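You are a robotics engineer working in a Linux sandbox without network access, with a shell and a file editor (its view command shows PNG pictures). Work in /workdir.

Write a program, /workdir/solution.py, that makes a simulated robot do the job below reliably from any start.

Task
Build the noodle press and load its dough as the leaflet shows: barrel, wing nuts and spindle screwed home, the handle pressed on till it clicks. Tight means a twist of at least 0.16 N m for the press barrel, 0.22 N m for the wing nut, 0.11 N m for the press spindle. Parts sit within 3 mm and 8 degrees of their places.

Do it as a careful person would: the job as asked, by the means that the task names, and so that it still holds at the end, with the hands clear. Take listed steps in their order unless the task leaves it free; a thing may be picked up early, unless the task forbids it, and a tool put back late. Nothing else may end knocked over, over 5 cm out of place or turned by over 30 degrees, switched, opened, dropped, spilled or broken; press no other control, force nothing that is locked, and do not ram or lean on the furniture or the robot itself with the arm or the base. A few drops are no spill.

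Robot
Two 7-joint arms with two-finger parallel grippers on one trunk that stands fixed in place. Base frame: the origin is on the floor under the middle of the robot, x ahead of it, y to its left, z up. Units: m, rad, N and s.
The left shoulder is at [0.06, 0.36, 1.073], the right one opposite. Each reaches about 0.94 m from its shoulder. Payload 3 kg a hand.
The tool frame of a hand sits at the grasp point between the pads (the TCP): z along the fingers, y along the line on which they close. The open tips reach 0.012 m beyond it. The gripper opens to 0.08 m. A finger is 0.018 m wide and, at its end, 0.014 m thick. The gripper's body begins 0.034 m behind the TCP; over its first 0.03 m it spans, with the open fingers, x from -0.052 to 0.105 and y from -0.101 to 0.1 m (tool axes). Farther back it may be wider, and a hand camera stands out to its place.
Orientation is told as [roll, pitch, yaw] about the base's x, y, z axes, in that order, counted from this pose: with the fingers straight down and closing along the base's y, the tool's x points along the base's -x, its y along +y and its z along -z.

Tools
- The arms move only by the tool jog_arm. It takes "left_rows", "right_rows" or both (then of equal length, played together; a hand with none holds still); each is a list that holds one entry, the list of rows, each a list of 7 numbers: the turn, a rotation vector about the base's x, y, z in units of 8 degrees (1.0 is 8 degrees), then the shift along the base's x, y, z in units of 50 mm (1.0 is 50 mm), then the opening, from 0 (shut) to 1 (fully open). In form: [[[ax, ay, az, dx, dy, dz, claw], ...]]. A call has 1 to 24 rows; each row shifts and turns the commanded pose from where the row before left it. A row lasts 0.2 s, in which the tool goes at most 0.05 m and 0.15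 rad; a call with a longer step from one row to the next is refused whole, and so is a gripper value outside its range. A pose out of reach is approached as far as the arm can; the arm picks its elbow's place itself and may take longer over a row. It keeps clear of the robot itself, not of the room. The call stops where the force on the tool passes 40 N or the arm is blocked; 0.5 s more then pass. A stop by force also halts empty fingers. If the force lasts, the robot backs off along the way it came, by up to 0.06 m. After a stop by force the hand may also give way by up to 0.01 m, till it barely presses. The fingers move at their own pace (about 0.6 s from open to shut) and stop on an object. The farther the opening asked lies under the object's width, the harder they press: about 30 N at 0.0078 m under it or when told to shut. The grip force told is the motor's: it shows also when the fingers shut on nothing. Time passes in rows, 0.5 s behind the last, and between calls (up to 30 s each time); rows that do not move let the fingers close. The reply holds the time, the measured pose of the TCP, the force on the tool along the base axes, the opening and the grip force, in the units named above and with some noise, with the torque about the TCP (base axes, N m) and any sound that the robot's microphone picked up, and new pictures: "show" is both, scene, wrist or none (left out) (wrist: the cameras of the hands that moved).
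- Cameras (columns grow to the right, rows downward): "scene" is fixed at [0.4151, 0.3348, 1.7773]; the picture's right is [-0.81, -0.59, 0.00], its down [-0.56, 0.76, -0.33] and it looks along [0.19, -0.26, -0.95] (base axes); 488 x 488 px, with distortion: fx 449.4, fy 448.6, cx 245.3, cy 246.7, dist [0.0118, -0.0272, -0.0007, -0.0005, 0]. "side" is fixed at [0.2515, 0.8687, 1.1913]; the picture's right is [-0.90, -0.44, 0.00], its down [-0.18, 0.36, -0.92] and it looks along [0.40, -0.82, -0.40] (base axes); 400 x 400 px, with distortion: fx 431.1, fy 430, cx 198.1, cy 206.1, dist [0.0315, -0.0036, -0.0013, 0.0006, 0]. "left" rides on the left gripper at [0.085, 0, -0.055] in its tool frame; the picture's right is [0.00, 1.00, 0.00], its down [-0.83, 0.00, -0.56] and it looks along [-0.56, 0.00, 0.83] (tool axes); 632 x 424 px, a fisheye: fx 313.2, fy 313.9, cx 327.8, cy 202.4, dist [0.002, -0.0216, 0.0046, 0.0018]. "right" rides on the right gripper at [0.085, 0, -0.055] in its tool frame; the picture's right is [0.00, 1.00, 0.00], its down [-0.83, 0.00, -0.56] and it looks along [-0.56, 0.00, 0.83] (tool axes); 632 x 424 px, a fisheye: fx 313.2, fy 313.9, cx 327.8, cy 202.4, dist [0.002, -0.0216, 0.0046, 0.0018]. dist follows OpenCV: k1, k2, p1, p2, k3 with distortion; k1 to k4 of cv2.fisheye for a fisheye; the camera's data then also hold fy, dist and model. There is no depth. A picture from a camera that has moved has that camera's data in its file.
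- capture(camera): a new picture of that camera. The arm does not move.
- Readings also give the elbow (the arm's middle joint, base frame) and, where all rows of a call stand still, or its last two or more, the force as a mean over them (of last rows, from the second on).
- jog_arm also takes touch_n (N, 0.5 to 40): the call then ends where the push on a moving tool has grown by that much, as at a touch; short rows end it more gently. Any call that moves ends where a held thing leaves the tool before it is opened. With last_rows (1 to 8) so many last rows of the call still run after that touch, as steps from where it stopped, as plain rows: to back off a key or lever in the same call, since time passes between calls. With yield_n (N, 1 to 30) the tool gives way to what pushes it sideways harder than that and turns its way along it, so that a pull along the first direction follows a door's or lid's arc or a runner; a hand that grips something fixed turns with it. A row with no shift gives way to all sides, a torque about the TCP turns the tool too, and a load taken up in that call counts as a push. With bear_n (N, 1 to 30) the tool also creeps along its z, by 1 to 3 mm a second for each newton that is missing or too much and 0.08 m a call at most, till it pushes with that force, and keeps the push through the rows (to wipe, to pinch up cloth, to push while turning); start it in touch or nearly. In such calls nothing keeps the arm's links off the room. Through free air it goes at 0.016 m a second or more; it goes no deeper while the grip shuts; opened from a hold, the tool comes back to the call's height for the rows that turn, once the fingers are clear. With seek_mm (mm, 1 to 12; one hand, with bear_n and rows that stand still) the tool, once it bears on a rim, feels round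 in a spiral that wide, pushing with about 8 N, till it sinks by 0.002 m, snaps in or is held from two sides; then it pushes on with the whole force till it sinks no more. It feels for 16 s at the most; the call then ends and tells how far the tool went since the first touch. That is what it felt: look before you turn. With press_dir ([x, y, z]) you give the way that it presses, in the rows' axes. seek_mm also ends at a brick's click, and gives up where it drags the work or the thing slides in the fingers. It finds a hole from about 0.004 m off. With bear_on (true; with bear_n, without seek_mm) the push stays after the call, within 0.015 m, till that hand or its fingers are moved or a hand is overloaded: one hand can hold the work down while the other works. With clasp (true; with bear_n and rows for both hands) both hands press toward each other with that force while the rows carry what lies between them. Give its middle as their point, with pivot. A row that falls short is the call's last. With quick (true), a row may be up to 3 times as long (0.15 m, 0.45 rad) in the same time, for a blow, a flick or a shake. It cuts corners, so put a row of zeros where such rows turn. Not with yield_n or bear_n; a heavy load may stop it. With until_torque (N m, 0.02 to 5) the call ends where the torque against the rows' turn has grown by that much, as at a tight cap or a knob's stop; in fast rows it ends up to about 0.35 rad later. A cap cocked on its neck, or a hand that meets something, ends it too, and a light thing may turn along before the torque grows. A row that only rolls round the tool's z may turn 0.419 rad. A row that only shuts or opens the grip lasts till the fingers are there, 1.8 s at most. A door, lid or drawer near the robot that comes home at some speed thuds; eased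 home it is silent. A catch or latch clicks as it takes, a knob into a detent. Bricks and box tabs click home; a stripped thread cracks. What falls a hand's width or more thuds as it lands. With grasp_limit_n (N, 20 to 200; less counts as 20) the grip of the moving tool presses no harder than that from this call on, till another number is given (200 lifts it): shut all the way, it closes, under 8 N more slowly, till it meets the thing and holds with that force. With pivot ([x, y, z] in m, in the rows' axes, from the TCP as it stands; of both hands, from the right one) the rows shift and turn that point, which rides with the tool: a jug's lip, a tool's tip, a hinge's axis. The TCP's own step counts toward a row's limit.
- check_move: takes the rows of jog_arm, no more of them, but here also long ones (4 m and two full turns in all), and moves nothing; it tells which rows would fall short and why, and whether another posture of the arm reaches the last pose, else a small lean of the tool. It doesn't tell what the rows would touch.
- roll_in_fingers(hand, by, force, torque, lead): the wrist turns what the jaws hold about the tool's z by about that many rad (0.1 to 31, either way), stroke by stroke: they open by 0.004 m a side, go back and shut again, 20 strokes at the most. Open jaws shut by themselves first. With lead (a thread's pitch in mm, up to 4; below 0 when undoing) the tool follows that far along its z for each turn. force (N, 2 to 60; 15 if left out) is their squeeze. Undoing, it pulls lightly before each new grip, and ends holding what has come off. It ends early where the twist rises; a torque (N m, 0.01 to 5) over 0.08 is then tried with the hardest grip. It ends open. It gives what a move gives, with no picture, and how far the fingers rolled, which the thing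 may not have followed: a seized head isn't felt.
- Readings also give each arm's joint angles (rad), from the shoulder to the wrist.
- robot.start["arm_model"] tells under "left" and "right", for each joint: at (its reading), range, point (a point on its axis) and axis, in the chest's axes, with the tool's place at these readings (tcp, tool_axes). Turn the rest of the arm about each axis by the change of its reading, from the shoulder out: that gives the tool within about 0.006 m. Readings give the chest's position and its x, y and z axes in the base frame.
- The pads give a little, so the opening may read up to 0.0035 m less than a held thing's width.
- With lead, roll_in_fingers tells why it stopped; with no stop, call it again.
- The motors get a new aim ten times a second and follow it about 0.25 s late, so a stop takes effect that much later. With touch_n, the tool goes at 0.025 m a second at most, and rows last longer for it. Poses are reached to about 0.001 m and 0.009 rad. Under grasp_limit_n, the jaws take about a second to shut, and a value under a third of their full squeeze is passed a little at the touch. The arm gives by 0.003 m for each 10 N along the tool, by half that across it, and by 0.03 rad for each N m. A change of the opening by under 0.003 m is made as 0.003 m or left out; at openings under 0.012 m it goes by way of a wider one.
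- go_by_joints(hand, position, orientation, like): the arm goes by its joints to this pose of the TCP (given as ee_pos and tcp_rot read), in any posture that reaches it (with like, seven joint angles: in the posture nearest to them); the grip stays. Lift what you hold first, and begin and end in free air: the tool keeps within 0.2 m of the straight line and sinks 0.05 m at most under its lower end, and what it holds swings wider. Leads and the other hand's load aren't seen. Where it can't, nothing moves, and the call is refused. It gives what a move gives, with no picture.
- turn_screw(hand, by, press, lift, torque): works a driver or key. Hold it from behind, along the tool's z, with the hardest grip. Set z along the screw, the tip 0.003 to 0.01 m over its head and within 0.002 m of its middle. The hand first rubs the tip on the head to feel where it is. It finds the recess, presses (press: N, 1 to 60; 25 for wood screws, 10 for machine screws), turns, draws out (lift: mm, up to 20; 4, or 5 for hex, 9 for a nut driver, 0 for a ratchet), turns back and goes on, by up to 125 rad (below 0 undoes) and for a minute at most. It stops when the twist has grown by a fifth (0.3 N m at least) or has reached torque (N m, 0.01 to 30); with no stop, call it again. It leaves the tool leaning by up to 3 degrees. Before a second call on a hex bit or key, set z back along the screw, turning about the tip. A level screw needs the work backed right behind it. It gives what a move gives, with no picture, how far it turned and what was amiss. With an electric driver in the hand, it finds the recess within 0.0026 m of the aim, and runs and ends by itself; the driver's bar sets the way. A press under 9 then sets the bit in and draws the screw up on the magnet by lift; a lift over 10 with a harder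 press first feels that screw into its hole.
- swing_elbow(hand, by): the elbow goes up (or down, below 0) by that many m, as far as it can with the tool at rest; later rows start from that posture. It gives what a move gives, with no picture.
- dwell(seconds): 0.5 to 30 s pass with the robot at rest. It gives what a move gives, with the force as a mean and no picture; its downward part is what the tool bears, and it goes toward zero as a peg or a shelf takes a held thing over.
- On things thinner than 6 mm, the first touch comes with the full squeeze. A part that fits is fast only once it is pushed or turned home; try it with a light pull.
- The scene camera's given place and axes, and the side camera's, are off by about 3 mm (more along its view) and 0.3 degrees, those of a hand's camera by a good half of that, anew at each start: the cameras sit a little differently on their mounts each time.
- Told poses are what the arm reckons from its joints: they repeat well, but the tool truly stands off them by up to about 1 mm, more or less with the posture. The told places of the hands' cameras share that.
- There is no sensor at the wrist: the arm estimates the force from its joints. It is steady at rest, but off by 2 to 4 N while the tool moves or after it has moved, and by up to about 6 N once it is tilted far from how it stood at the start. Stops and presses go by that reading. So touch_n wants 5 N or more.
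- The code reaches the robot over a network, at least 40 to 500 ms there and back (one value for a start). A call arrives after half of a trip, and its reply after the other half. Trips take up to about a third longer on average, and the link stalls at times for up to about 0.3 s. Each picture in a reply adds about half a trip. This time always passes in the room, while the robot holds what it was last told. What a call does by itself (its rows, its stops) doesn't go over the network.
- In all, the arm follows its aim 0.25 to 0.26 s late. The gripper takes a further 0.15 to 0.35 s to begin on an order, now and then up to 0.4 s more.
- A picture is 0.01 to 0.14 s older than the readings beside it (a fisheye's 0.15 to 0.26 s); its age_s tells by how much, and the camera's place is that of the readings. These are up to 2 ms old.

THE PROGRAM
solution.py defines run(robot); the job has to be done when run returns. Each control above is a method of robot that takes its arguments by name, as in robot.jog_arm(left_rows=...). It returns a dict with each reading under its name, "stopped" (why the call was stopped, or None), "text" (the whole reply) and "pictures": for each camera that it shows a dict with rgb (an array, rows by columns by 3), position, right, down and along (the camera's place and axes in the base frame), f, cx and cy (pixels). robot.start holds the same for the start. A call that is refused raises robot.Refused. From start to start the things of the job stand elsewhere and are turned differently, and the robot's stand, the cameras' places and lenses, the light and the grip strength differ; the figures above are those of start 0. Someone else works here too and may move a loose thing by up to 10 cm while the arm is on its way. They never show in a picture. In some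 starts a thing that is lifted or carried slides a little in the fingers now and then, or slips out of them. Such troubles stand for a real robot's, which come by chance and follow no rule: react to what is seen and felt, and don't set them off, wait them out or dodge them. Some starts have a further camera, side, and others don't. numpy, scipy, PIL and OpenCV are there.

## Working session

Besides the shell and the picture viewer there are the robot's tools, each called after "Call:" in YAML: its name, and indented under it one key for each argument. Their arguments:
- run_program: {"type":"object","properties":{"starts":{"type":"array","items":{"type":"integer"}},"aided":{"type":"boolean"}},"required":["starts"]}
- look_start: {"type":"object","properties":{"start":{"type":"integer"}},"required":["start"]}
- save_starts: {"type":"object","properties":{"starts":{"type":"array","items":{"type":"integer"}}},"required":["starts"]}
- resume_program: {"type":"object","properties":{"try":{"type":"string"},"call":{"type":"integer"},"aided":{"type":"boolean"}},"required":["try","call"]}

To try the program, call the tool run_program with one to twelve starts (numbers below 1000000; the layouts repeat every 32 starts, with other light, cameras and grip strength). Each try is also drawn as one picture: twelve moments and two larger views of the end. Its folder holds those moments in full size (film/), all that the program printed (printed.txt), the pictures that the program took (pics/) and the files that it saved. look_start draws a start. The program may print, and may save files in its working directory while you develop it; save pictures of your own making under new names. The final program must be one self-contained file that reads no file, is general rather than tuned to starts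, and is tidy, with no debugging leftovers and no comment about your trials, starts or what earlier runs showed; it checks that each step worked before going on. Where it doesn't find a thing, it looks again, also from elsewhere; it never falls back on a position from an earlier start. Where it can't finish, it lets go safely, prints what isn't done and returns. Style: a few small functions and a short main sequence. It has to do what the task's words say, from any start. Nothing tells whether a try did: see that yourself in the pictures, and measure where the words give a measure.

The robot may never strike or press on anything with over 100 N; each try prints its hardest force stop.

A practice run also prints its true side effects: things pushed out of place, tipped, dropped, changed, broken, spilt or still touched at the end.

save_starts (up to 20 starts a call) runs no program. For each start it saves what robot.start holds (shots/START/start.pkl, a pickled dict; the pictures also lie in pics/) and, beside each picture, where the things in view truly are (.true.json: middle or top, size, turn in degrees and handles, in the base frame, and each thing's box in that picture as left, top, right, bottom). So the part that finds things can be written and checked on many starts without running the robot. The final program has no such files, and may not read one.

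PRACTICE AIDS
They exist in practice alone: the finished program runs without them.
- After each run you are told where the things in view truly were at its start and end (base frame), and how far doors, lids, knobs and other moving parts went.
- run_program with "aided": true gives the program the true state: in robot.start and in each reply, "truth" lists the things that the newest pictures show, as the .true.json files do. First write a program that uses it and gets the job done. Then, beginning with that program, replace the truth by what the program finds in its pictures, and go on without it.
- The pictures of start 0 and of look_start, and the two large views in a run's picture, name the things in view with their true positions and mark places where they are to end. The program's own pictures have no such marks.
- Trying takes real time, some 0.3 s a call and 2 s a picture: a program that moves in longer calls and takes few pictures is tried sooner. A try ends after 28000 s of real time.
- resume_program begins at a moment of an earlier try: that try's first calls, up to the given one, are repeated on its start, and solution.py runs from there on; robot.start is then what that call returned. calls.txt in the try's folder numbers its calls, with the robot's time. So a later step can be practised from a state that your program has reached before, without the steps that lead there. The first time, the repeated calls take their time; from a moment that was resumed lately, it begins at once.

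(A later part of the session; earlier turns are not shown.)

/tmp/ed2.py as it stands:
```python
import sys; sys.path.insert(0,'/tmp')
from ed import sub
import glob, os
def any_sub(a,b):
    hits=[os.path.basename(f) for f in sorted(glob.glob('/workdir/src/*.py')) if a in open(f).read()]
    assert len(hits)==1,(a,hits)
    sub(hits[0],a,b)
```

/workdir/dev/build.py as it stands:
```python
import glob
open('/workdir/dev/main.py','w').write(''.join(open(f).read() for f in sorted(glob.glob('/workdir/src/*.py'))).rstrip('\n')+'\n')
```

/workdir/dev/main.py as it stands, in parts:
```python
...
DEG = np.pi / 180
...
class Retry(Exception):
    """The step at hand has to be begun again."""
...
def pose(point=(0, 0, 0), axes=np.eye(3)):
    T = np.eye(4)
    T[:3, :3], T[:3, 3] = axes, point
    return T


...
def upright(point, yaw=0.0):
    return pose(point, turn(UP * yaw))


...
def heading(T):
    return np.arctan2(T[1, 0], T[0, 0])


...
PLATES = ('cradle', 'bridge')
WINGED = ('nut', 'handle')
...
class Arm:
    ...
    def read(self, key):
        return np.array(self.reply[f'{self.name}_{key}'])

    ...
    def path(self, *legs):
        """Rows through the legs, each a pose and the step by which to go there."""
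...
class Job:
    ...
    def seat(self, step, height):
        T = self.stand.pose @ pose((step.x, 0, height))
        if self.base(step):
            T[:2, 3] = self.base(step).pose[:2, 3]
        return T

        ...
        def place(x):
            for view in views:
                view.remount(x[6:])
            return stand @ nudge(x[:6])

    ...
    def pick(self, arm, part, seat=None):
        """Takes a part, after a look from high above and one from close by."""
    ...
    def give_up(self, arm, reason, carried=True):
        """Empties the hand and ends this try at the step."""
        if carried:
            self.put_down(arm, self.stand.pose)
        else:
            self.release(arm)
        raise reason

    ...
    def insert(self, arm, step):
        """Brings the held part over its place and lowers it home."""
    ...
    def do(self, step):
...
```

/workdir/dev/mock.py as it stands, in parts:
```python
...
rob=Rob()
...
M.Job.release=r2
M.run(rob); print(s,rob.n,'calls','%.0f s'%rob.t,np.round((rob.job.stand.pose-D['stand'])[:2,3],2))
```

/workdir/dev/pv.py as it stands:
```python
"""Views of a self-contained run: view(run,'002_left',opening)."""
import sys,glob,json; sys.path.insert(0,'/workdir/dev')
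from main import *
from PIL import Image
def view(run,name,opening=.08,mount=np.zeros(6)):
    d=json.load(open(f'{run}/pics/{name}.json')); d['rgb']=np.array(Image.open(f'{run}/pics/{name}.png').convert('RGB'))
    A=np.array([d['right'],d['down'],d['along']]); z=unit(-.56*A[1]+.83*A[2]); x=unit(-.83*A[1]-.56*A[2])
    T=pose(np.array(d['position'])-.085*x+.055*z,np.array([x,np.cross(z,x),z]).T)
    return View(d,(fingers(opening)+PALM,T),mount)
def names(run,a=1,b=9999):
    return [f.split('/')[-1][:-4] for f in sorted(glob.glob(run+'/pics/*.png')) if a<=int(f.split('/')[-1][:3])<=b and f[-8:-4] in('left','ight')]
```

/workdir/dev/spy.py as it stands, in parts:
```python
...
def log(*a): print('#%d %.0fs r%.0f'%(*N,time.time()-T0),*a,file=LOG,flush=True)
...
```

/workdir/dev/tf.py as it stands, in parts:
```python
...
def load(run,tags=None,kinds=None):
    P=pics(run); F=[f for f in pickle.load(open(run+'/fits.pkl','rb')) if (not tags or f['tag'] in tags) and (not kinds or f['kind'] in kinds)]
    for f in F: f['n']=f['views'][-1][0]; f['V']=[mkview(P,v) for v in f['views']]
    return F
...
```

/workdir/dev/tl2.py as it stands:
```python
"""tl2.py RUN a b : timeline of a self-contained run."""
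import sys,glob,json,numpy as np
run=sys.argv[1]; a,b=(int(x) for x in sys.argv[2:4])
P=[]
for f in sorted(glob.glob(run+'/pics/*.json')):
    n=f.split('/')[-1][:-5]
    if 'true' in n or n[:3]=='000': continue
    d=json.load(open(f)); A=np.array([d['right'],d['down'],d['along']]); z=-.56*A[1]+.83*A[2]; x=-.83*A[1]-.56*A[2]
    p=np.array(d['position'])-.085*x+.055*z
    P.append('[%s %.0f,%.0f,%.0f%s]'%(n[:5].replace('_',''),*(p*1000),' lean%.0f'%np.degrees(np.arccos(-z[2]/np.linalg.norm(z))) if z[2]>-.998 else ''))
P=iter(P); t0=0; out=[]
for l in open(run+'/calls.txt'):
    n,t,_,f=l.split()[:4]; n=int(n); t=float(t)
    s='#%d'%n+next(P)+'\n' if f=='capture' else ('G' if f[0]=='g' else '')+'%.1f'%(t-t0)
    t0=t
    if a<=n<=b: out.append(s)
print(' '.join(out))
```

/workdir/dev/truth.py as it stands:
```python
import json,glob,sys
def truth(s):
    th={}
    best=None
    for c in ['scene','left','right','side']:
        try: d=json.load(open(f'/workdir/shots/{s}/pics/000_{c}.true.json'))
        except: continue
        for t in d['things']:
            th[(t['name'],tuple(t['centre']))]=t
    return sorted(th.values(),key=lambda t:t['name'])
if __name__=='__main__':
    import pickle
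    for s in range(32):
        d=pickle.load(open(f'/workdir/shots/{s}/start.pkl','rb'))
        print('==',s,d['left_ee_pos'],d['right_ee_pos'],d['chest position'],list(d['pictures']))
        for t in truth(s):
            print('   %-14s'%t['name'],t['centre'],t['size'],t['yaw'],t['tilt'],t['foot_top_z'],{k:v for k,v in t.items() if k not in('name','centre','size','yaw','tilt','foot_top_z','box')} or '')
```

View /workdir/view/bare.png

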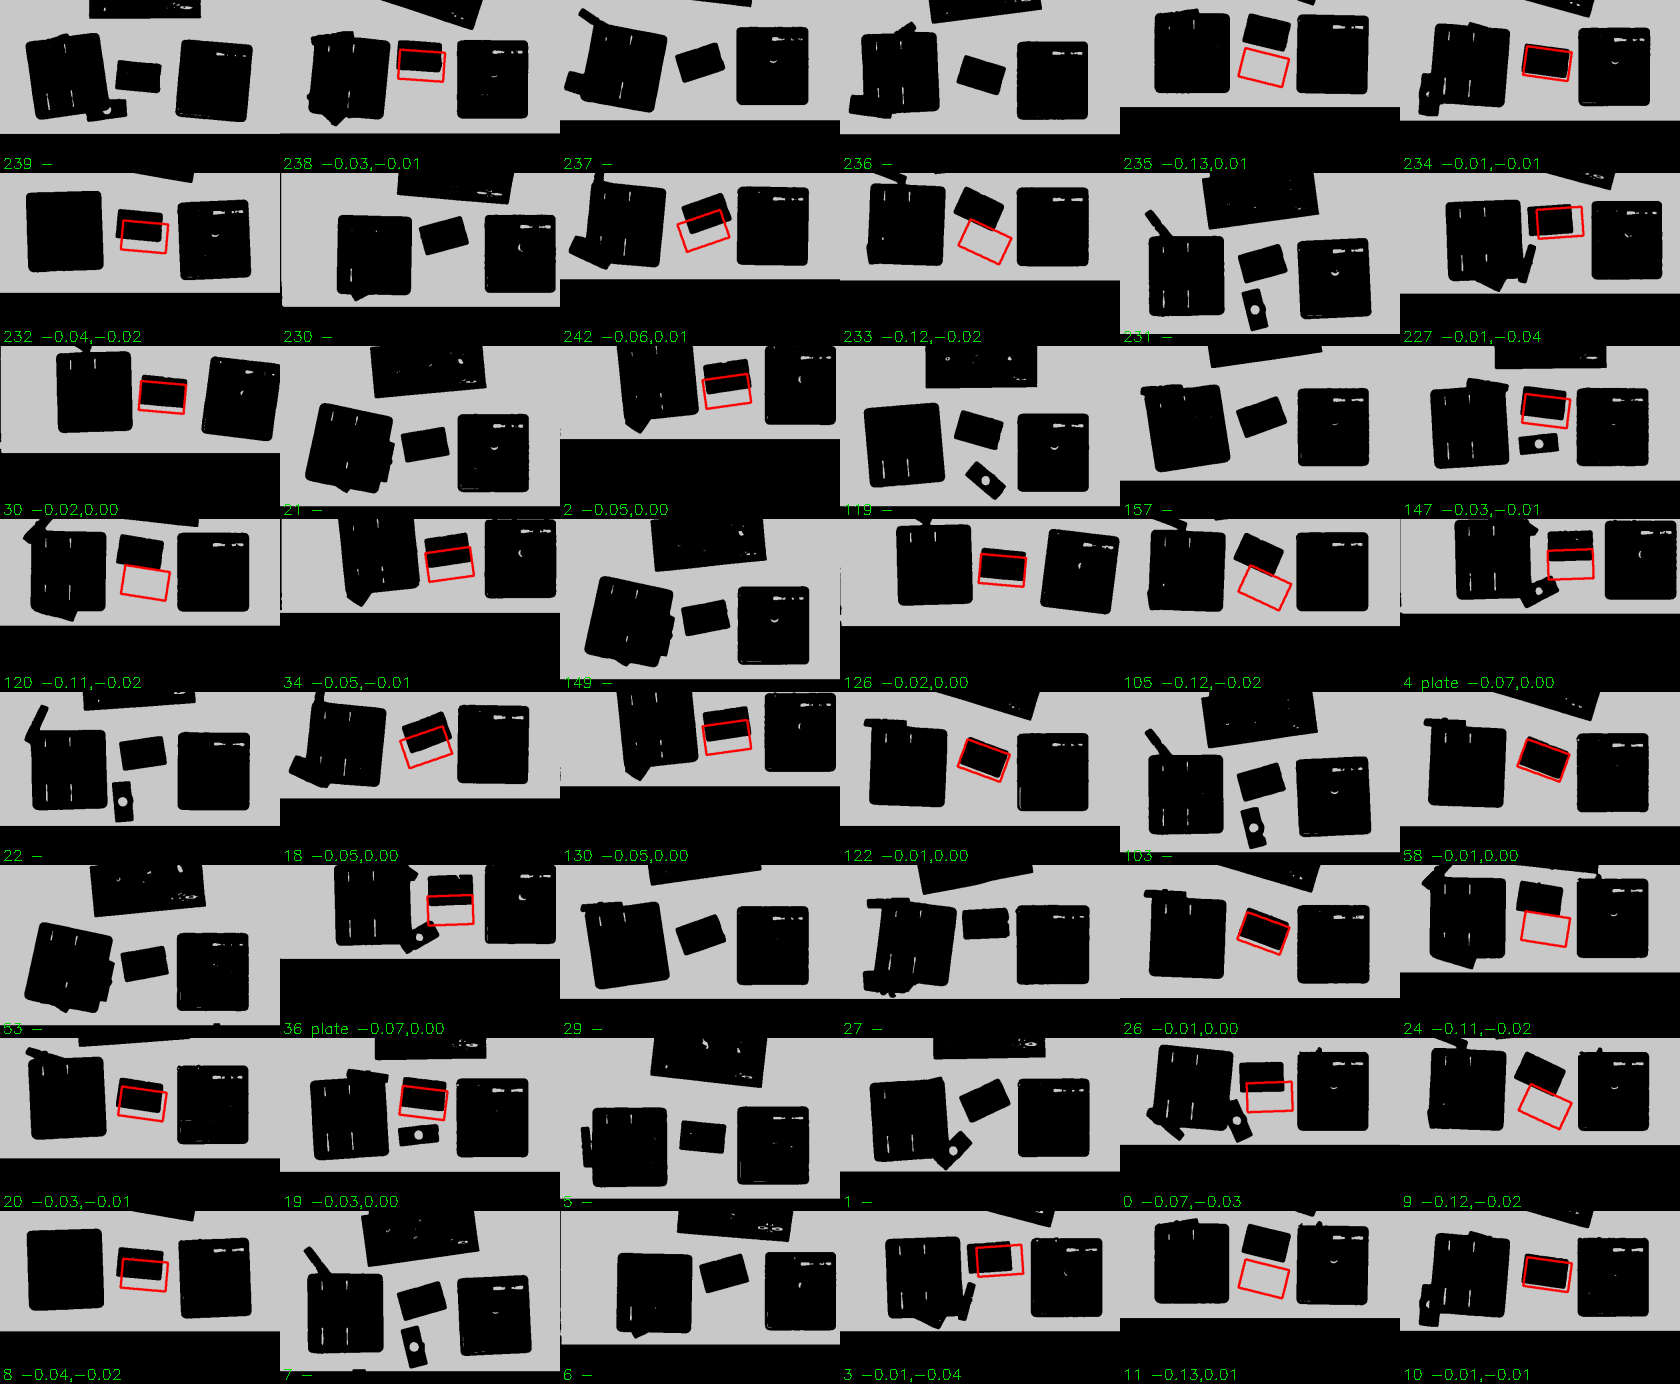

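```bash
cd /workdir; cat dev/spy.py; cat dev/brief.sh; for k in 11 16 17 20 22 25 27 28 31 13; do G=1 timeout 300 python3 dev/mock.py $k 2>&1 | tr '\n' ' '; echo; done
```

```text
"""Development logging around main.py: writes log.txt and fits.pkl in the run's folder."""
import sys,time,pickle,traceback
sys.path.insert(0,'/workdir/dev')
import main as M, numpy as np
from main import *
LOG=open('log.txt','w'); FITS=[]; CALLS=[]; N=[0,0.]; T0=time.time(); RETRIES=[0]; LIMIT=[3,1500]
class Abort(BaseException): pass
def log(*a): print('#%d %.0fs r%.0f'%(*N,time.time()-T0),*a,file=LOG,flush=True)
def mm(v): return np.round(np.asarray(v)*1000,1).tolist()
def fmt(T): return ('%s%s'%(mm(T[:3,3]),np.round(Rotation.from_matrix(T[:3,:3]).as_euler('xyz',degrees=True),1).tolist())).replace(', ',',')
def chain():
    f=sys._getframe(2); out=[]
    while f: out.append(f.f_code.co_name); f=f.f_back
    return [o for o in out if o not in ('jog','move','feel','call','w','wait','<listcomp>')][:1]
class Spy:
    def __init__(s,robot): s.r=robot; s.start=robot.start; s.Refused=robot.Refused
    def __getattr__(s,f):
        def call(**k):
            if N[1]>LIMIT[1]: raise Abort('sim time')
            r=getattr(s.r,f)(**k); N[0]+=1; N[1]=r.get('time',N[1])
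            if f=='capture': r['pictures'][k['camera']]['n']=N[0]
            CALLS.append((N[0],f,chain(),k,dict({a:b for a,b in r.items() if a not in('pictures','text')},real=time.time()-T0)))
            h='left' if 'left_rows' in k or k.get('hand')=='left' else 'right'
            if f!='capture' and (r['stopped'] or r.get('heard') or 'bear_n' in k):
                log('   ',chain()[0],h,mm(r[h+'_ee_pos']),'F',list(r[h+'_force']),'Tz',r[h+'_wrist_torque'][2],'w',r[h+'_gripper_width'],'g',r[h+'_grip_force'],str(r['stopped']).replace('the force on the tool changed by as much as was asked','TOUCH').split('; the commanded')[0][-70:],r.get('heard',''))
            return r
        return call
def stack():
    f=sys._getframe(2); names=[]
    while f: names.append(f.f_code.co_name); f=f.f_back
    return names
SKIP=('refine','<genexpr>','<listcomp>','w','search','fit','best_of','refine_turned','refine_level')
def record(fn,name):
    def w(shape,T,views,slack,others=(),*a,**k):
        R,sc=fn(shape,T,views,slack,others,*a,**k); names=stack()
        if 'sightings' not in names and not (name=='fit' and 'search' in names):
            kind=[x for x in SHAPES if SHAPES[x]==shape]; tag=[n for n in names if n not in SKIP][0]; about=k.get('about')
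            FITS.append(dict(tag=tag,kind=kind[0] if kind else None,shape=shape,T0=T,T=R,score=sc,slack=slack,others=list(others),about=about,views=[(v.picture.get('n'),{k:x for k,x in v.picture.items() if k!='rgb'},v.hand,v.pose) for v in views]))
            if tag in('measure_hold','follow_stand','measure','inspect','carry_stand'):
                F=T if about is None else about; log('   ',tag,kind[0],'%.2f'%sc,'d',fmt(inv(F)@R@inv(T)@F))
        return R,sc
    return w
M.fit=record(M.fit,'fit'); M.search=record(M.search,'search')
M.refine.__defaults__=((),M.fit)
def wrapm(name,before=None,after=None):
    f=getattr(M.Job,name)
    def w(self,*a,**k):
        if before: log(name,before(self,*a,**k))
        try: r=f(self,*a,**k)
        except (M.Retry,M.Trouble) as e:
            if not hasattr(e,'told'):
                e.told=1; log('!!',name,e); RETRIES[0]+=1
                if RETRIES[0]>LIMIT[0]: raise Abort('retries')
            raise
        if after: log('   ',name,after(self,r,*a,**k))
        return r
    setattr(M.Job,name,w)
def rel(j,a): return fmt(inv(j.stand.pose)@a.now@a.hold)
wrapm('survey',after=lambda j,r,*a,**k:' '.join('%s%s'%(p.kind[:4],np.round(p.pose[:3,3]*1000).astype(int).tolist()) for p in j.parts if not p.mounted or p is j.stand).replace(', ',','))
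wrapm('calibrate',after=lambda j,r,a:'%s mount %s stand %s'%(a.name,mm(a.mount),fmt(j.stand.pose)))
wrapm('carry_stand',before=lambda j,s:fmt(s))
wrapm('do',before=lambda j,s:s.name)
wrapm('locate',after=lambda j,r,p,v:'%s %s %.2f'%(p.kind,fmt(p.pose),max([f['score'] for f in FITS[-14:] if f['T'] is p.pose]+[0])))
wrapm('close',after=lambda j,r,a:'%s w %.4f g %.1f open %.3f z %.1f'%(r,a.width,a.read('grip_force'),a.opening,a.now[2,3]*1000))
wrapm('lower',after=lambda j,r,a,z:'%s %s F %s'%(r,rel(j,a),a.read('force').tolist()))
wrapm('put_down',before=lambda j,a,s:a.part.kind)
wrapm('screw',after=lambda j,r,a,s:'z %.1f Tz %.2f'%(a.now[2,3]*1000,a.read('wrist_torque')[2]))
def go(robot,fn=None,retries=3,seconds=1500):
    LIMIT[:]=retries,seconds
    try: (fn or M.run)(Spy(robot))
    except (Exception,Abort): log(traceback.format_exc()); print(traceback.format_exc()[-300:])
    finally:
        log('END'); pickle.dump(FITS,open('fits.pkl','wb')); pickle.dump(CALLS,open('calls.pkl','wb'))
#!/bin/bash
# brief.sh RUN : the log without routine lines
grep -vE "(follow_stand stand|measure_hold [a-z]+|measure [a-z]+|inspect [a-z]+) 0\.[5-9]" $1/log.txt | grep -vE "locate .* 0\.[5-9][0-9]$|close True|screw z|  File|^    " | sed -E 's/stopped in row//; s/\((left|right) hand\)//; s/the torque grew by the amount asked/TQ/; s/ r[0-9]+ +/ /; s/, /,/g' | cut -c1-${2:-150}
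The press is built and loaded. 11 371 calls 837 s [-0.12  0.  ] 
The press is built and loaded. 16 371 calls 832 s [-0.02 -0.02] 
The press is built and loaded. 17 371 calls 837 s [-0.11 -0.02] 
The press is built and loaded. 20 371 calls 832 s [-0.03 -0.01] 
The press is built and loaded. 22 349 calls 780 s [-0.  0.] 
The press is built and loaded. 25 370 calls 833 s [-0.08 -0.05] 
The press is built and loaded. 27 350 calls 783 s [ 0. -0.] 
The press is built and loaded. 28 352 calls 788 s [0. 0.] 
The press is built and loaded. 31 350 calls 783 s [0. 0.] 
The press is built and loaded. 13 350 calls 783 s [-0.  0.] 
```

```bash
cd /workdir; cat > dev/forced.py <<'EOF'
"""Forces the rarer nut grips and lays the disc on the tray floor first."""
import sys; sys.path.insert(0,'/workdir/dev')
import spy, main as M, numpy as np
from main import *
def go(robot):
    seed=int(abs(robot.start['left_ee_pos'][0]*1e4+robot.start['right_ee_pos'][1]*1e4)); state=dict(n=0,disc=seed%2==0,bowl=None)
    VAR=[(90,0),(75,0),(90,30),(30,0),(80,20),(30,20)]; allg=M.grips
    def some(part):
        out=list(allg(part))
        if part.kind!='nut' or state['n'] is None: return out
        skew,lean=VAR[(seed//2+3*state['n'])%6]; keep=[]
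        for c,T in out:
            H=inv(T)@part.pose
            if abs(np.arcsin(min(1,abs(H[1,0])))/DEG-skew)<2 and abs(np.arccos(min(1,-H[2,2]))/DEG-lean)<2: keep.append((c,T))
        spy.log('    forced',skew,lean,len(keep)); return keep+[(c+8,T) for c,T in out]
    M.grips=some; pick=M.Job.pick; do=M.Job.do
    def p2(self,arm,part,seat=None):
        if part.kind=='bowl' and state['bowl'] is None: state['bowl']=part.pose[:2,3].copy()
        pick(self,arm,part,seat)
        if part.kind=='disc' and state['disc']:
            state['disc']=False; part.pose=upright([*state['bowl'],.746],heading(part.pose)); self.give_up(arm,Retry('test: disc laid flat'))
    def d2(self,step):
        try: do(self,step)
        except Retry:
            if step.kind=='nut': state['n']=None
            raise
        if step.kind=='nut': state['n']=1
    M.Job.pick=p2; M.Job.do=d2
    spy.go(robot,retries=6,seconds=1500)
EOF
cat > solution.py <<'EOF'
import sys; sys.path.insert(0,'/workdir/dev')
import forced
def run(robot): forced.go(robot)
EOF
cd /tmp && cat > /tmp/mockf.py <<'EOF'
import sys; sys.argv=['x',sys.argv[1]]
src=open('/workdir/dev/mock.py').read().replace("M.run(rob);","import forced; rob.start=dict(rob.start,left_ee_pos=[.5229+int(sys.argv[1])*1e-4,.167,1.066]); forced.go(rob);")
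exec(src)
EOF
for k in 16 17 20 22; do G=1 python3 /tmp/mockf.py $k | tr '\n' ' '; grep -E "forced|!!" /tmp/log.txt | tr '\n' ' '; echo; done
```

```text
nut b5 f31 lean30 rel30; REL nut b5 lean30; Looking again: the nut needs another grip. nut b24 f33 lean20 rel20; The press is built and loaded. 16 405 calls 898 s [-0.02 -0.02] #235 471s r9     forced 90 30 4 #238 477s r9     forced 90 30 4 #244 496s r9 !! do the nut needs another grip #306 642s r10     forced 30 20 8 #309 648s r10     forced 30 20 8 
REL disc b5 lean0; Looking again: test: disc laid flat. The press is built and loaded. 17 400 calls 895 s [-0.11 -0.02] #98 210s r3 !! do test: disc laid flat #264 533s r8     forced 30 0 4 #267 540s r8     forced 30 0 4 #305 644s r8     forced 90 0 2 #308 650s r8     forced 90 0 2 
REL disc b6 lean0; Looking again: test: disc laid flat. nut b3 f21 lean0 rel0; The press is built and loaded. 20 403 calls 895 s [-0.03 -0.01] #98 205s r3 !! do test: disc laid flat #264 529s r10     forced 80 20 8 #267 535s r10     forced 80 20 8 #305 639s r10     forced 75 0 4 #307 643s r10     forced 75 0 4 
REL disc b6 lean0; Looking again: test: disc laid flat. nut b21 f49 lean20 rel20; nut b6 f18 lean30 rel30; REL nut b6 lean30; Looking again: the nut needs another grip. The press is built and loaded. 22 411 calls 903 s [-0.  0.] #76 153s r3 !! do test: disc laid flat #241 475s r8     forced 30 20 8 #244 482s r8     forced 30 20 8 #286 592s r8     forced 90 30 4 #289 598s r8     forced 90 30 4 #295 617s r8 !! do the nut needs another grip 
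```

```bash
cd /workdir; cat > /tmp/e5.py <<'EOF'
import sys; sys.path.insert(0,'/tmp')
from ed2 import any_sub
any_sub('''unlike those that have failed; for a plate, if it can be,
    one that also serves on the seat."""''','''unlike those that have failed; for a part that is not
    round, if it can be, one that also serves on the seat."""''')
any_sub("seat is not None and part.kind in PLATES:","seat is not None and part.kind in PLATES + WINGED:")
any_sub('''"""Puts the held part back; a plate goes on the bare table, clear of the stand's place."""''','''"""Puts the held part back; one that is not round goes on the bare table, clear of the stand's place."""''')
any_sub("spot = part.kind in PLATES and choose_spot","spot = part.kind in PLATES + WINGED and choose_spot")
EOF
python3 /tmp/e5.py && python3 dev/build.py; cd /tmp; for k in 16 22; do V=1 G=1 python3 /tmp/mockf.py $k | tr '\n' ' '; grep -E "forced|!!|put_down" /tmp/log.txt | tr '\n' ' '; echo; done; cd /workdir; V=1 G=1 python3 dev/mock.py 2; python3 - <<'EOF'
import pickle
for s in (11,16,17,20,22,25,27,28,31):
    d=pickle.load(open(f'/workdir/shots/{s}/start.pkl','rb')); seed=int(abs(d['left_ee_pos'][0]*1e4+d['right_ee_pos'][1]*1e4)); print(s,d['left_ee_pos'],seed%2==0,seed//2%6)
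EOF
```

```text
bowl 32+0.7 | cradle 37+3.5 | disc 28+1.0 | barrel 72+0.4 | dough 32+0.9 | dough 29+1.0 | piston 28+1.1 | spacer 33+1.1 | spacer 33+1.1 | bridge 32+1.1 | nut 113+0.8 | nut b24 f33 lean20 rel20; nut 116+0.4 | spindle 100+0.4 | handle 41+0.5 | The press is built and loaded. 16 375 calls 838 s [-0.02 -0.02] #235 471s r12     forced 90 30 4 #238 477s r13     forced 90 30 4 #276 581s r13     forced 30 20 8 #279 588s r13     forced 30 20 8 
bowl 32+0.5 | cradle 35+4.1 | REL disc b6 lean0; Looking again: test: disc laid flat. disc 28+1.2 | barrel 72+0.6 | dough 32+1.0 | dough 29+0.9 | piston 28+1.1 | spacer 33+1.1 | spacer 33+1.2 | bridge 32+0.5 | nut b21 f49 lean20 rel20; nut 119+0.5 | nut 111+0.9 | spindle 100+0.4 | handle 41+0.5 | The press is built and loaded. 22 381 calls 842 s [-0.  0.] #72 139s r5 put_down disc #76 153s r5 !! do test: disc laid flat #241 475s r13     forced 30 20 8 #244 482s r13     forced 30 20 8 #286 592s r13     forced 90 30 4 #289 598s r14     forced 90 30 4 
bowl 32+0.5 | cradle 37+1.8 | disc 31+1.3 | barrel 72+0.4 | dough 32+1.0 | dough 29+1.0 | piston 28+1.1 | spacer 33+1.9 | spacer 33+1.1 | bridge b23 f1000 lean31 rel60; REL bridge b1000 lean30; Looking again: the bridge needs another grip.
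bridge 29+1.3 | nut 113+0.9 | nut 111+1.2 | spindle 100+0.5 | handle 41+0.8 | The press is built and loaded.
2 402 calls 897 s [-0.05 -0.01]
11 [0.5411, 0.2452, 0.9886] True 3
16 [0.6225, 0.2818, 1.0476] True 1
17 [0.6328, 0.213, 1.0033] True 4
20 [0.5531, 0.2044, 1.0121] True 2
22 [0.4943, 0.1825, 1.009] True 5
25 [0.5333, 0.2293, 0.9958] False 0
27 [0.6279, 0.1638, 1.0617] False 2
28 [0.625, 0.2562, 1.0779] False 5
31 [0.5655, 0.2291, 1.0405] False 3
```

```bash
cd /workdir; sed -i 's/(c+8,T)/(c+20,T)/' dev/forced.py; cd /tmp; V=1 G=1 python3 /tmp/mockf.py 22 | tr '\n' ' '; grep -E "forced|!!|put_down" /tmp/log.txt | tr '\n' ' '; cd /workdir
```

```text
bowl 32+0.8 | cradle 35+4.9 | REL disc b6 lean0; Looking again: test: disc laid flat. disc 28+1.1 | barrel 72+0.5 | dough 32+1.1 | dough 29+1.2 | piston 28+1.2 | spacer 33+1.2 | spacer 33+1.3 | bridge 32+0.5 | nut b21 f49 lean20 rel20; nut 119+0.5 | nut b6 f18 lean30 rel30; REL nut b23 lean30; Looking again: the nut needs another grip. nut 111+0.7 | spindle 100+0.4 | handle 41+0.5 | The press is built and loaded. 22 412 calls 906 s [-0.  0.] #72 139s r6 put_down disc #76 153s r6 !! do test: disc laid flat #241 475s r15     forced 30 20 8 #244 482s r15     forced 30 20 8 #286 592s r15     forced 90 30 4 #289 598s r15     forced 90 30 4 #292 606s r15 put_down nut #296 620s r26 !! do the nut needs another grip 
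```

Call:
run_program:
  starts: [235,240,241,244,246,249,251,252]

```text
start 235: the program ran to its end; ended at 1085 s after 439 calls; force stops 0; side effects: none; picture: runs/038_start235/film.png
truly, at the start (base frame, m): press stand middle [0.774, 0.049, 0.832], turned -104.0 degrees; noodle bowl middle [0.715, 0.402, 0.762], turned -90.0 degrees; barrel cradle middle [0.612, 0.367, 0.762], turned -90.0 degrees; noodle disc middle [0.612, 0.239, 0.755], turned -90.0 degrees; press piston middle [0.594, -0.283, 0.758], turned -91.0 degrees; press bridge middle [0.83, 0.378, 0.762], turned -81.0 degrees; dough lump middle [0.597, -0.115, 0.756], turned -91.0 degrees; spacer tube middle [0.792, -0.112, 0.789], turned -91.0 degrees; dough lump middle [0.595, -0.19, 0.756], turned -91.0 degrees; spacer tube middle [0.791, -0.167, 0.789], turned -91.0 degrees; press barrel middle [0.709, 0.267, 0.774], turned -90.0 degrees; wing nut middle [0.687, -0.115, 0.754], turned -91.0 degrees; wing nut middle [0.684, -0.28, 0.754], turned -91.0 degrees; press spindle middle [0.71, -0.205, 0.782], turned -91.0 degrees; press handle middle [0.789, -0.256, 0.753], turned -91.0 degrees; blue tray middle [0.697, 0.327, 0.746], turned -90.0 degrees
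truly, at the end (base frame, m): press stand middle [0.655, 0.049, 0.832], turned -104.0 degrees; noodle bowl middle [0.655, 0.049, 0.77], turned 79.0 degrees; barrel cradle middle [0.655, 0.048, 0.809], turned -103.0 degrees; noodle disc middle [0.655, 0.047, 0.81], turned -118.0 degrees; press piston middle [0.655, 0.048, 0.874], turned -70.0 degrees; press bridge middle [0.655, 0.049, 0.907], turned -104.0 degrees; dough lump middle [0.653, 0.049, 0.848], turned -85.0 degrees; spacer tube middle [0.67, 0.108, 0.853], turned -60.0 degrees; dough lump middle [0.654, 0.05, 0.824], turned -80.0 degrees; spacer tube middle [0.641, -0.009, 0.853], turned -70.0 degrees; press barrel middle [0.655, 0.048, 0.842], turned -175.0 degrees; wing nut middle [0.641, -0.009, 0.918], turned -31.0 degrees; wing nut middle [0.67, 0.107, 0.918], turned -18.0 degrees; press spindle middle [0.655, 0.049, 0.928], turned 80.0 degrees; press handle middle [0.655, 0.049, 0.961], turned -104.0 degrees; blue tray middle [0.697, 0.327, 0.746], turned -90.0 degrees
Looking again: the bowl is not where it was seen.
Looking again: test: disc laid flat.
The press is built and loaded.

start 240: the program ran to its end; ended at 523 s after 218 calls; force stops 0; side effects: none; picture: runs/038_start240/film.png
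truly, at the start (base frame, m): press stand middle [0.691, 0.084, 0.832], turned -78.0 degrees; noodle bowl middle [0.685, 0.417, 0.762], turned -96.0 degrees; barrel cradle middle [0.567, 0.494, 0.762], turned -113.0 degrees; noodle disc middle [0.564, 0.267, 0.755], turned -96.0 degrees; press piston middle [0.55, -0.285, 0.758], turned -90.0 degrees; press bridge middle [0.795, 0.401, 0.762], turned 71.0 degrees; dough lump middle [0.55, -0.117, 0.756], turned -90.0 degrees; spacer tube middle [0.745, -0.11, 0.789], turned -90.0 degrees; dough lump middle [0.55, -0.192, 0.756], turned -90.0 degrees; spacer tube middle [0.745, -0.165, 0.789], turned -90.0 degrees; press barrel middle [0.663, 0.284, 0.774], turned -96.0 degrees; wing nut middle [0.64, -0.115, 0.754], turned -90.0 degrees; wing nut middle [0.64, -0.28, 0.754], turned -90.0 degrees; press spindle middle [0.665, -0.205, 0.782], turned -90.0 degrees; press handle middle [0.745, -0.255, 0.753], turned -90.0 degrees; blue tray middle [0.658, 0.345, 0.746], turned -96.0 degrees
truly, at the end (base frame, m): press stand middle [0.664, 0.069, 0.832], turned -78.0 degrees; noodle bowl middle [0.663, 0.07, 0.77], turned 164.0 degrees; barrel cradle middle [0.663, 0.069, 0.809], turned -78.0 degrees; noodle disc middle [0.662, 0.069, 0.81], turned -155.0 degrees; press piston middle [0.55, -0.285, 0.758], turned -90.0 degrees; press bridge middle [0.795, 0.4, 0.762], turned 71.0 degrees; dough lump middle [0.55, -0.117, 0.756], turned -90.0 degrees; spacer tube middle [0.745, -0.11, 0.789], turned -90.0 degrees; dough lump middle [0.55, -0.192, 0.756], turned -90.0 degrees; spacer tube middle [0.745, -0.165, 0.789], turned -90.0 degrees; press barrel middle [0.663, 0.284, 0.774], turned -96.0 degrees; wing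 nut middle [0.64, -0.115, 0.754], turned -90.0 degrees; wing nut middle [0.64, -0.28, 0.754], turned -90.0 degrees; press spindle middle [0.665, -0.205, 0.782], turned -90.0 degrees; press handle middle [0.745, -0.255, 0.753], turned -90.0 degrees; blue tray middle [0.658, 0.345, 0.746], turned -96.0 degrees
Looking again: test: disc laid flat.
Looking again: the disc slipped.
Looking again: a disc is not to be seen.
Looking again: a disc is not to be seen.
Stopped: a disc is not to be seen. Not done: disc in the cradle, barrel screwed in, first lump of dough, second lump of dough, piston on the dough, first spacer, second spacer, bridge over the posts, first wing nut screwed on, second wing nut screwed on, spindle screwed in, handle pressed on.

start 241: the program ran to its end; ended at 979 s after 412 calls; force stops 0; side effects: none; picture: runs/038_start241/film.png
truly, at the start (base frame, m): press stand middle [0.784, 0.067, 0.832], turned -89.0 degrees; noodle bowl middle [0.722, 0.415, 0.762], turned -88.0 degrees; barrel cradle middle [0.62, 0.376, 0.762], turned -88.0 degrees; noodle disc middle [0.625, 0.248, 0.755], turned -88.0 degrees; press piston middle [0.592, -0.286, 0.758], turned -90.0 degrees; press bridge middle [0.612, 0.178, 0.749], turned -174.0 degrees; dough lump middle [0.594, -0.118, 0.756], turned -90.0 degrees; spacer tube middle [0.789, -0.112, 0.789], turned -90.0 degrees; dough lump middle [0.593, -0.193, 0.756], turned -90.0 degrees; spacer tube middle [0.788, -0.167, 0.789], turned -90.0 degrees; press barrel middle [0.721, 0.279, 0.774], turned -88.0 degrees; wing nut middle [0.684, -0.116, 0.754], turned -90.0 degrees; wing nut middle [0.682, -0.281, 0.754], turned -90.0 degrees; press spindle middle [0.708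, -0.207, 0.782], turned -90.0 degrees; press handle middle [0.787, -0.257, 0.753], turned -90.0 degrees; blue tray middle [0.706, 0.339, 0.746], turned -88.0 degrees
truly, at the end (base frame, m): press stand middle [0.666, 0.049, 0.832], turned -89.0 degrees; noodle bowl middle [0.666, 0.05, 0.77], turned -138.0 degrees; barrel cradle middle [0.666, 0.049, 0.809], turned -89.0 degrees; noodle disc middle [0.667, 0.049, 0.81], turned -106.0 degrees; press piston middle [0.666, 0.049, 0.874], turned -55.0 degrees; press bridge middle [0.667, 0.049, 0.907], turned 91.0 degrees; dough lump middle [0.669, 0.049, 0.848], turned -70.0 degrees; spacer tube middle [0.667, -0.011, 0.853], turned -71.0 degrees; dough lump middle [0.667, 0.048, 0.824], turned -65.0 degrees; spacer tube middle [0.665, 0.109, 0.853], turned -63.0 degrees; press barrel middle [0.666, 0.049, 0.842], turned -158.0 degrees; wing nut middle [0.667, -0.011, 0.918], turned -28.0 degrees; wing nut middle [0.666, 0.109, 0.918], turned -20.0 degrees; press spindle middle [0.667, 0.049, 0.928], turned 79.0 degrees; press handle middle [0.667, 0.049, 0.961], turned -90.0 degrees; blue tray middle [0.707, 0.339, 0.746], turned -88.0 degrees
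Looking again: test: disc laid flat.
The press is built and loaded.

start 244: the program ran to its end; ended at 1048 s after 449 calls; force stops 0; side effects: none; picture: runs/038_start244/film.png
truly, at the start (base frame, m): press stand middle [0.681, 0.074, 0.832], turned -98.0 degrees; noodle bowl middle [0.684, 0.419, 0.762], turned -87.0 degrees; barrel cradle middle [0.582, 0.379, 0.762], turned -87.0 degrees; noodle disc middle [0.588, 0.251, 0.755], turned -87.0 degrees; press piston middle [0.55, -0.285, 0.758], turned -90.0 degrees; press bridge middle [0.82, 0.421, 0.76], turned 69.0 degrees; dough lump middle [0.55, -0.117, 0.756], turned -90.0 degrees; spacer tube middle [0.745, -0.11, 0.789], turned -90.0 degrees; dough lump middle [0.55, -0.192, 0.756], turned -90.0 degrees; spacer tube middle [0.745, -0.165, 0.789], turned -90.0 degrees; press barrel middle [0.684, 0.283, 0.774], turned -87.0 degrees; wing nut middle [0.64, -0.115, 0.754], turned -90.0 degrees; wing nut middle [0.64, -0.28, 0.754], turned -90.0 degrees; press spindle middle [0.665, -0.205, 0.782], turned -90.0 degrees; press handle middle [0.745, -0.255, 0.753], turned -90.0 degrees; red tray middle [0.645, -0.2, 0.755], turned -90.0 degrees
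truly, at the end (base frame, m): press stand middle [0.651, 0.054, 0.832], turned -98.0 degrees; noodle bowl middle [0.65, 0.054, 0.77], turned -145.0 degrees; barrel cradle middle [0.651, 0.054, 0.809], turned -97.0 degrees; noodle disc middle [0.651, 0.053, 0.81], turned -114.0 degrees; press piston middle [0.65, 0.053, 0.874], turned -63.0 degrees; press bridge middle [0.65, 0.054, 0.907], turned 82.0 degrees; dough lump middle [0.651, 0.053, 0.848], turned -83.0 degrees; spacer tube middle [0.642, -0.005, 0.853], turned -71.0 degrees; dough lump middle [0.649, 0.052, 0.824], turned -73.0 degrees; spacer tube middle [0.659, 0.114, 0.853], turned -59.0 degrees; press barrel middle [0.651, 0.054, 0.842], turned -126.0 degrees; wing nut middle [0.642, -0.005, 0.918], turned -33.0 degrees; wing nut middle [0.659, 0.113, 0.918], turned 139.0 degrees; press spindle middle [0.65, 0.054, 0.928], turned 81.0 degrees; press handle middle [0.65, 0.054, 0.961], turned -98.0 degrees; red tray middle [0.645, -0.2, 0.755], turned -90.0 degrees
Looking again: test: disc laid flat.
Looking again: the nut needs another grip.
The press is built and loaded.

start 246: the program ran to its end; ended at 398 s after 195 calls; force stops 0; side effects: none; picture: runs/038_start246/film.png
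truly, at the start (base frame, m): press stand middle [0.667, 0.061, 0.832], turned -81.0 degrees; noodle bowl middle [0.62, 0.413, 0.762], turned -89.0 degrees; barrel cradle middle [0.485, 0.138, 0.749], turned 5.0 degrees; noodle disc middle [0.521, 0.248, 0.755], turned -89.0 degrees; press piston middle [0.504, -0.287, 0.758], turned -90.0 degrees; press bridge middle [0.774, 0.454, 0.758], turned 158.0 degrees; dough lump middle [0.506, -0.119, 0.756], turned -90.0 degrees; spacer tube middle [0.701, -0.113, 0.789], turned -90.0 degrees; dough lump middle [0.505, -0.194, 0.756], turned -90.0 degrees; spacer tube middle [0.7, -0.168, 0.789], turned -90.0 degrees; press barrel middle [0.617, 0.278, 0.774], turned -89.0 degrees; wing nut middle [0.596, -0.117, 0.754], turned -90.0 degrees; wing nut middle [0.594, -0.282, 0.754], turned -90.0 degrees; press spindle middle [0.62, -0.208, 0.782], turned -90.0 degrees; press handle middle [0.7, -0.258, 0.753], turned -90.0 degrees; red tray middle [0.6, -0.202, 0.755], turned -90.0 degrees
truly, at the end (base frame, m): press stand middle [0.667, 0.061, 0.832], turned -81.0 degrees; noodle bowl middle [0.668, 0.06, 0.77], turned -131.0 degrees; barrel cradle middle [0.668, 0.061, 0.809], turned -82.0 degrees; noodle disc middle [0.669, 0.061, 0.81], turned -110.0 degrees; press piston middle [0.504, -0.287, 0.758], turned -90.0 degrees; press bridge middle [0.774, 0.454, 0.758], turned 158.0 degrees; dough lump middle [0.506, -0.119, 0.756], turned -90.0 degrees; spacer tube middle [0.701, -0.113, 0.789], turned -90.0 degrees; dough lump middle [0.505, -0.194, 0.756], turned -90.0 degrees; spacer tube middle [0.7, -0.168, 0.789], turned -90.0 degrees; press barrel middle [0.617, 0.278, 0.774], turned -89.0 degrees;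 wing nut middle [0.596, -0.117, 0.754], turned -90.0 degrees; wing nut middle [0.594, -0.282, 0.754], turned -90.0 degrees; press spindle middle [0.62, -0.208, 0.782], turned -90.0 degrees; press handle middle [0.7, -0.258, 0.753], turned -90.0 degrees; blue tray middle [0.603, 0.338, 0.746], turned -89.0 degrees
Looking again: the disc slipped.
Looking again: a disc is not to be seen.
Looking again: a disc is not to be seen.
Looking again: a disc is not to be seen.
Stopped: a disc is not to be seen. Not done: disc in the cradle, barrel screwed in, first lump of dough, second lump of dough, piston on the dough, first spacer, second spacer, bridge over the posts, first wing nut screwed on, second wing nut screwed on, spindle screwed in, handle pressed on.

start 249: the program ran to its end; ended at 1039 s after 385 calls; force stops 0; side effects: none; picture: runs/038_start249/film.png
truly, at the start (base frame, m): press stand middle [0.774, 0.078, 0.832], turned -81.0 degrees; noodle bowl middle [0.712, 0.405, 0.762], turned -87.0 degrees; barrel cradle middle [0.579, 0.37, 0.762], turned 131.0 degrees; noodle disc middle [0.618, 0.237, 0.755], turned -87.0 degrees; press piston middle [0.6, -0.285, 0.758], turned -90.0 degrees; press bridge middle [0.846, 0.444, 0.761], turned 160.0 degrees; dough lump middle [0.6, -0.117, 0.756], turned -90.0 degrees; spacer tube middle [0.795, -0.11, 0.789], turned -90.0 degrees; dough lump middle [0.6, -0.192, 0.756], turned -90.0 degrees; spacer tube middle [0.795, -0.165, 0.789], turned -90.0 degrees; press barrel middle [0.714, 0.27, 0.774], turned -87.0 degrees; wing nut middle [0.69, -0.115, 0.754], turned -90.0 degrees; wing nut middle [0.69, -0.28, 0.754], turned -90.0 degrees; press spindle middle [0.715, -0.205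, 0.782], turned -90.0 degrees; press handle middle [0.795, -0.255, 0.753], turned -90.0 degrees; blue tray middle [0.699, 0.329, 0.746], turned -87.0 degrees
truly, at the end (base frame, m): press stand middle [0.675, 0.046, 0.832], turned -82.0 degrees; noodle bowl middle [0.676, 0.046, 0.77], turned -129.0 degrees; barrel cradle middle [0.675, 0.047, 0.809], turned 98.0 degrees; noodle disc middle [0.676, 0.046, 0.81], turned -109.0 degrees; press piston middle [0.675, 0.046, 0.874], turned -47.0 degrees; press bridge middle [0.676, 0.046, 0.907], turned 98.0 degrees; dough lump middle [0.675, 0.046, 0.848], turned -62.0 degrees; spacer tube middle [0.683, -0.013, 0.853], turned -87.0 degrees; dough lump middle [0.675, 0.046, 0.824], turned -57.0 degrees; spacer tube middle [0.667, 0.106, 0.853], turned -66.0 degrees; press barrel middle [0.675, 0.047, 0.842], turned -149.0 degrees; wing nut middle [0.667, 0.106, 0.918], turned -28.0 degrees; wing nut middle [0.684, -0.013, 0.918], turned -75.0 degrees; press spindle middle [0.676, 0.046, 0.928], turned 79.0 degrees; press handle middle [0.676, 0.046, 0.961], turned -82.0 degrees; blue tray middle [0.699, 0.329, 0.746], turned -87.0 degrees
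The press is built and loaded.

start 251: the program ran to its end; ended at 555 s after 205 calls; force stops 0; side effects: none; picture: runs/038_start251/film.png
truly, at the start (base frame, m): press stand middle [0.675, 0.051, 0.832], turned -88.0 degrees; noodle bowl middle [0.632, 0.388, 0.762], turned -97.0 degrees; barrel cradle middle [0.456, 0.43, 0.759], turned 86.0 degrees; noodle disc middle [0.51, 0.239, 0.755], turned -97.0 degrees; press piston middle [0.5, -0.285, 0.758], turned -90.0 degrees; press bridge middle [0.749, 0.413, 0.762], turned -88.0 degrees; dough lump middle [0.5, -0.117, 0.756], turned -90.0 degrees; spacer tube middle [0.695, -0.11, 0.789], turned -90.0 degrees; dough lump middle [0.5, -0.192, 0.756], turned -90.0 degrees; spacer tube middle [0.695, -0.165, 0.789], turned -90.0 degrees; press barrel middle [0.609, 0.255, 0.774], turned -97.0 degrees; wing nut middle [0.59, -0.115, 0.754], turned -90.0 degrees; wing nut middle [0.59, -0.28, 0.754], turned -90.0 degrees; press spindle middle [0.615, -0.205, 0.782], turned -90.0 degrees; press handle middle [0.695, -0.255, 0.753], turned -90.0 degrees; blue tray middle [0.605, 0.316, 0.746], turned -97.0 degrees
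truly, at the end (base frame, m): press stand middle [0.682, 0.068, 0.832], turned -94.0 degrees; noodle bowl middle [0.681, 0.069, 0.77], turned -145.0 degrees; barrel cradle middle [0.681, 0.068, 0.809], turned 86.0 degrees; noodle disc middle [0.51, 0.239, 0.755], turned -97.0 degrees; press piston middle [0.5, -0.285, 0.758], turned -90.0 degrees; press bridge middle [0.749, 0.413, 0.762], turned -88.0 degrees; dough lump middle [0.5, -0.117, 0.756], turned -90.0 degrees; spacer tube middle [0.695, -0.11, 0.789], turned -90.0 degrees; dough lump middle [0.5, -0.192, 0.756], turned -90.0 degrees; spacer tube middle [0.695, -0.165, 0.789], turned -90.0 degrees; press barrel middle [0.609, 0.255, 0.774], turned -97.0 degrees; wing nut middle [0.59, -0.115, 0.754], turned -90.0 degrees; wing nut middle [0.59, -0.28, 0.754], turned -90.0 degrees; press spindle middle [0.615, -0.205, 0.782], turned -90.0 degrees; press handle middle [0.695, -0.255, 0.753], turned -90.0 degrees; blue tray middle [0.605, 0.316, 0.746], turned -97.0 degrees
Looking again: the cradle slipped.
Looking again: a cradle is not to be seen.
Looking again: a cradle is not to be seen.
Looking again: a cradle is not to be seen.
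Stopped: a cradle is not to be seen. Not done: cradle over the posts, disc in the cradle, barrel screwed in, first lump of dough, second lump of dough, piston on the dough, first spacer, second spacer, bridge over the posts, first wing nut screwed on, second wing nut screwed on, spindle screwed in, handle pressed on.

start 252: the program ran to its end; ended at 1007 s after 440 calls; force stops 0; side effects: none; picture: runs/038_start252/film.png
truly, at the start (base frame, m): press stand middle [0.669, 0.037, 0.832], turned -92.0 degrees; noodle bowl middle [0.637, 0.404, 0.762], turned -87.0 degrees; barrel cradle middle [0.494, 0.104, 0.749], turned 161.0 degrees; noodle disc middle [0.543, 0.236, 0.755], turned -87.0 degrees; press piston middle [0.5, -0.285, 0.758], turned -90.0 degrees; press bridge middle [0.502, 0.344, 0.762], turned -55.0 degrees; dough lump middle [0.5, -0.117, 0.756], turned -90.0 degrees; spacer tube middle [0.695, -0.11, 0.789], turned -90.0 degrees; dough lump middle [0.5, -0.192, 0.756], turned -90.0 degrees; spacer tube middle [0.695, -0.165, 0.789], turned -90.0 degrees; press barrel middle [0.638, 0.269, 0.774], turned -87.0 degrees; wing nut middle [0.59, -0.115, 0.754], turned -90.0 degrees; wing nut middle [0.59, -0.28, 0.754], turned -90.0 degrees; press spindle middle [0.615, -0.205, 0.782], turned -90.0 degrees; press handle middle [0.695, -0.255, 0.753], turned -90.0 degrees; red tray middle [0.595, -0.2, 0.755], turned -90.0 degrees
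truly, at the end (base frame, m): press stand middle [0.666, 0.08, 0.832], turned -90.0 degrees; noodle bowl middle [0.666, 0.079, 0.77], turned -137.0 degrees; barrel cradle middle [0.666, 0.079, 0.809], turned 91.0 degrees; noodle disc middle [0.666, 0.078, 0.81], turned 173.0 degrees; press piston middle [0.665, 0.079, 0.874], turned -52.0 degrees; press bridge middle [0.666, 0.081, 0.907], turned -90.0 degrees; dough lump middle [0.667, 0.081, 0.848], turned -69.0 degrees; spacer tube middle [0.667, 0.02, 0.853], turned -101.0 degrees; dough lump middle [0.666, 0.082, 0.824], turned 174.0 degrees; spacer tube middle [0.665, 0.14, 0.853], turned -69.0 degrees; press barrel middle [0.666, 0.079, 0.842], turned -158.0 degrees; wing nut middle [0.544, 0.044, 0.748], turned 53.0 degrees; wing nut middle [0.666, 0.02, 0.918], turned 131.0 degrees; press spindle middle [0.615, -0.205, 0.782], turned -90.0 degrees; press handle middle [0.695, -0.255, 0.753], turned -90.0 degrees; blue tray middle [0.623, 0.328, 0.746], turned -87.0 degrees
Looking again: the dough is not where it was seen.
Looking again: the nut was lost while turning it.
Looking again: a nut is not to be seen.
Looking again: a nut is not to be seen.
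Looking again: a nut is not to be seen.
Stopped: a nut is not to be seen. Not done: second wing nut screwed on, spindle screwed in, handle pressed on.
```

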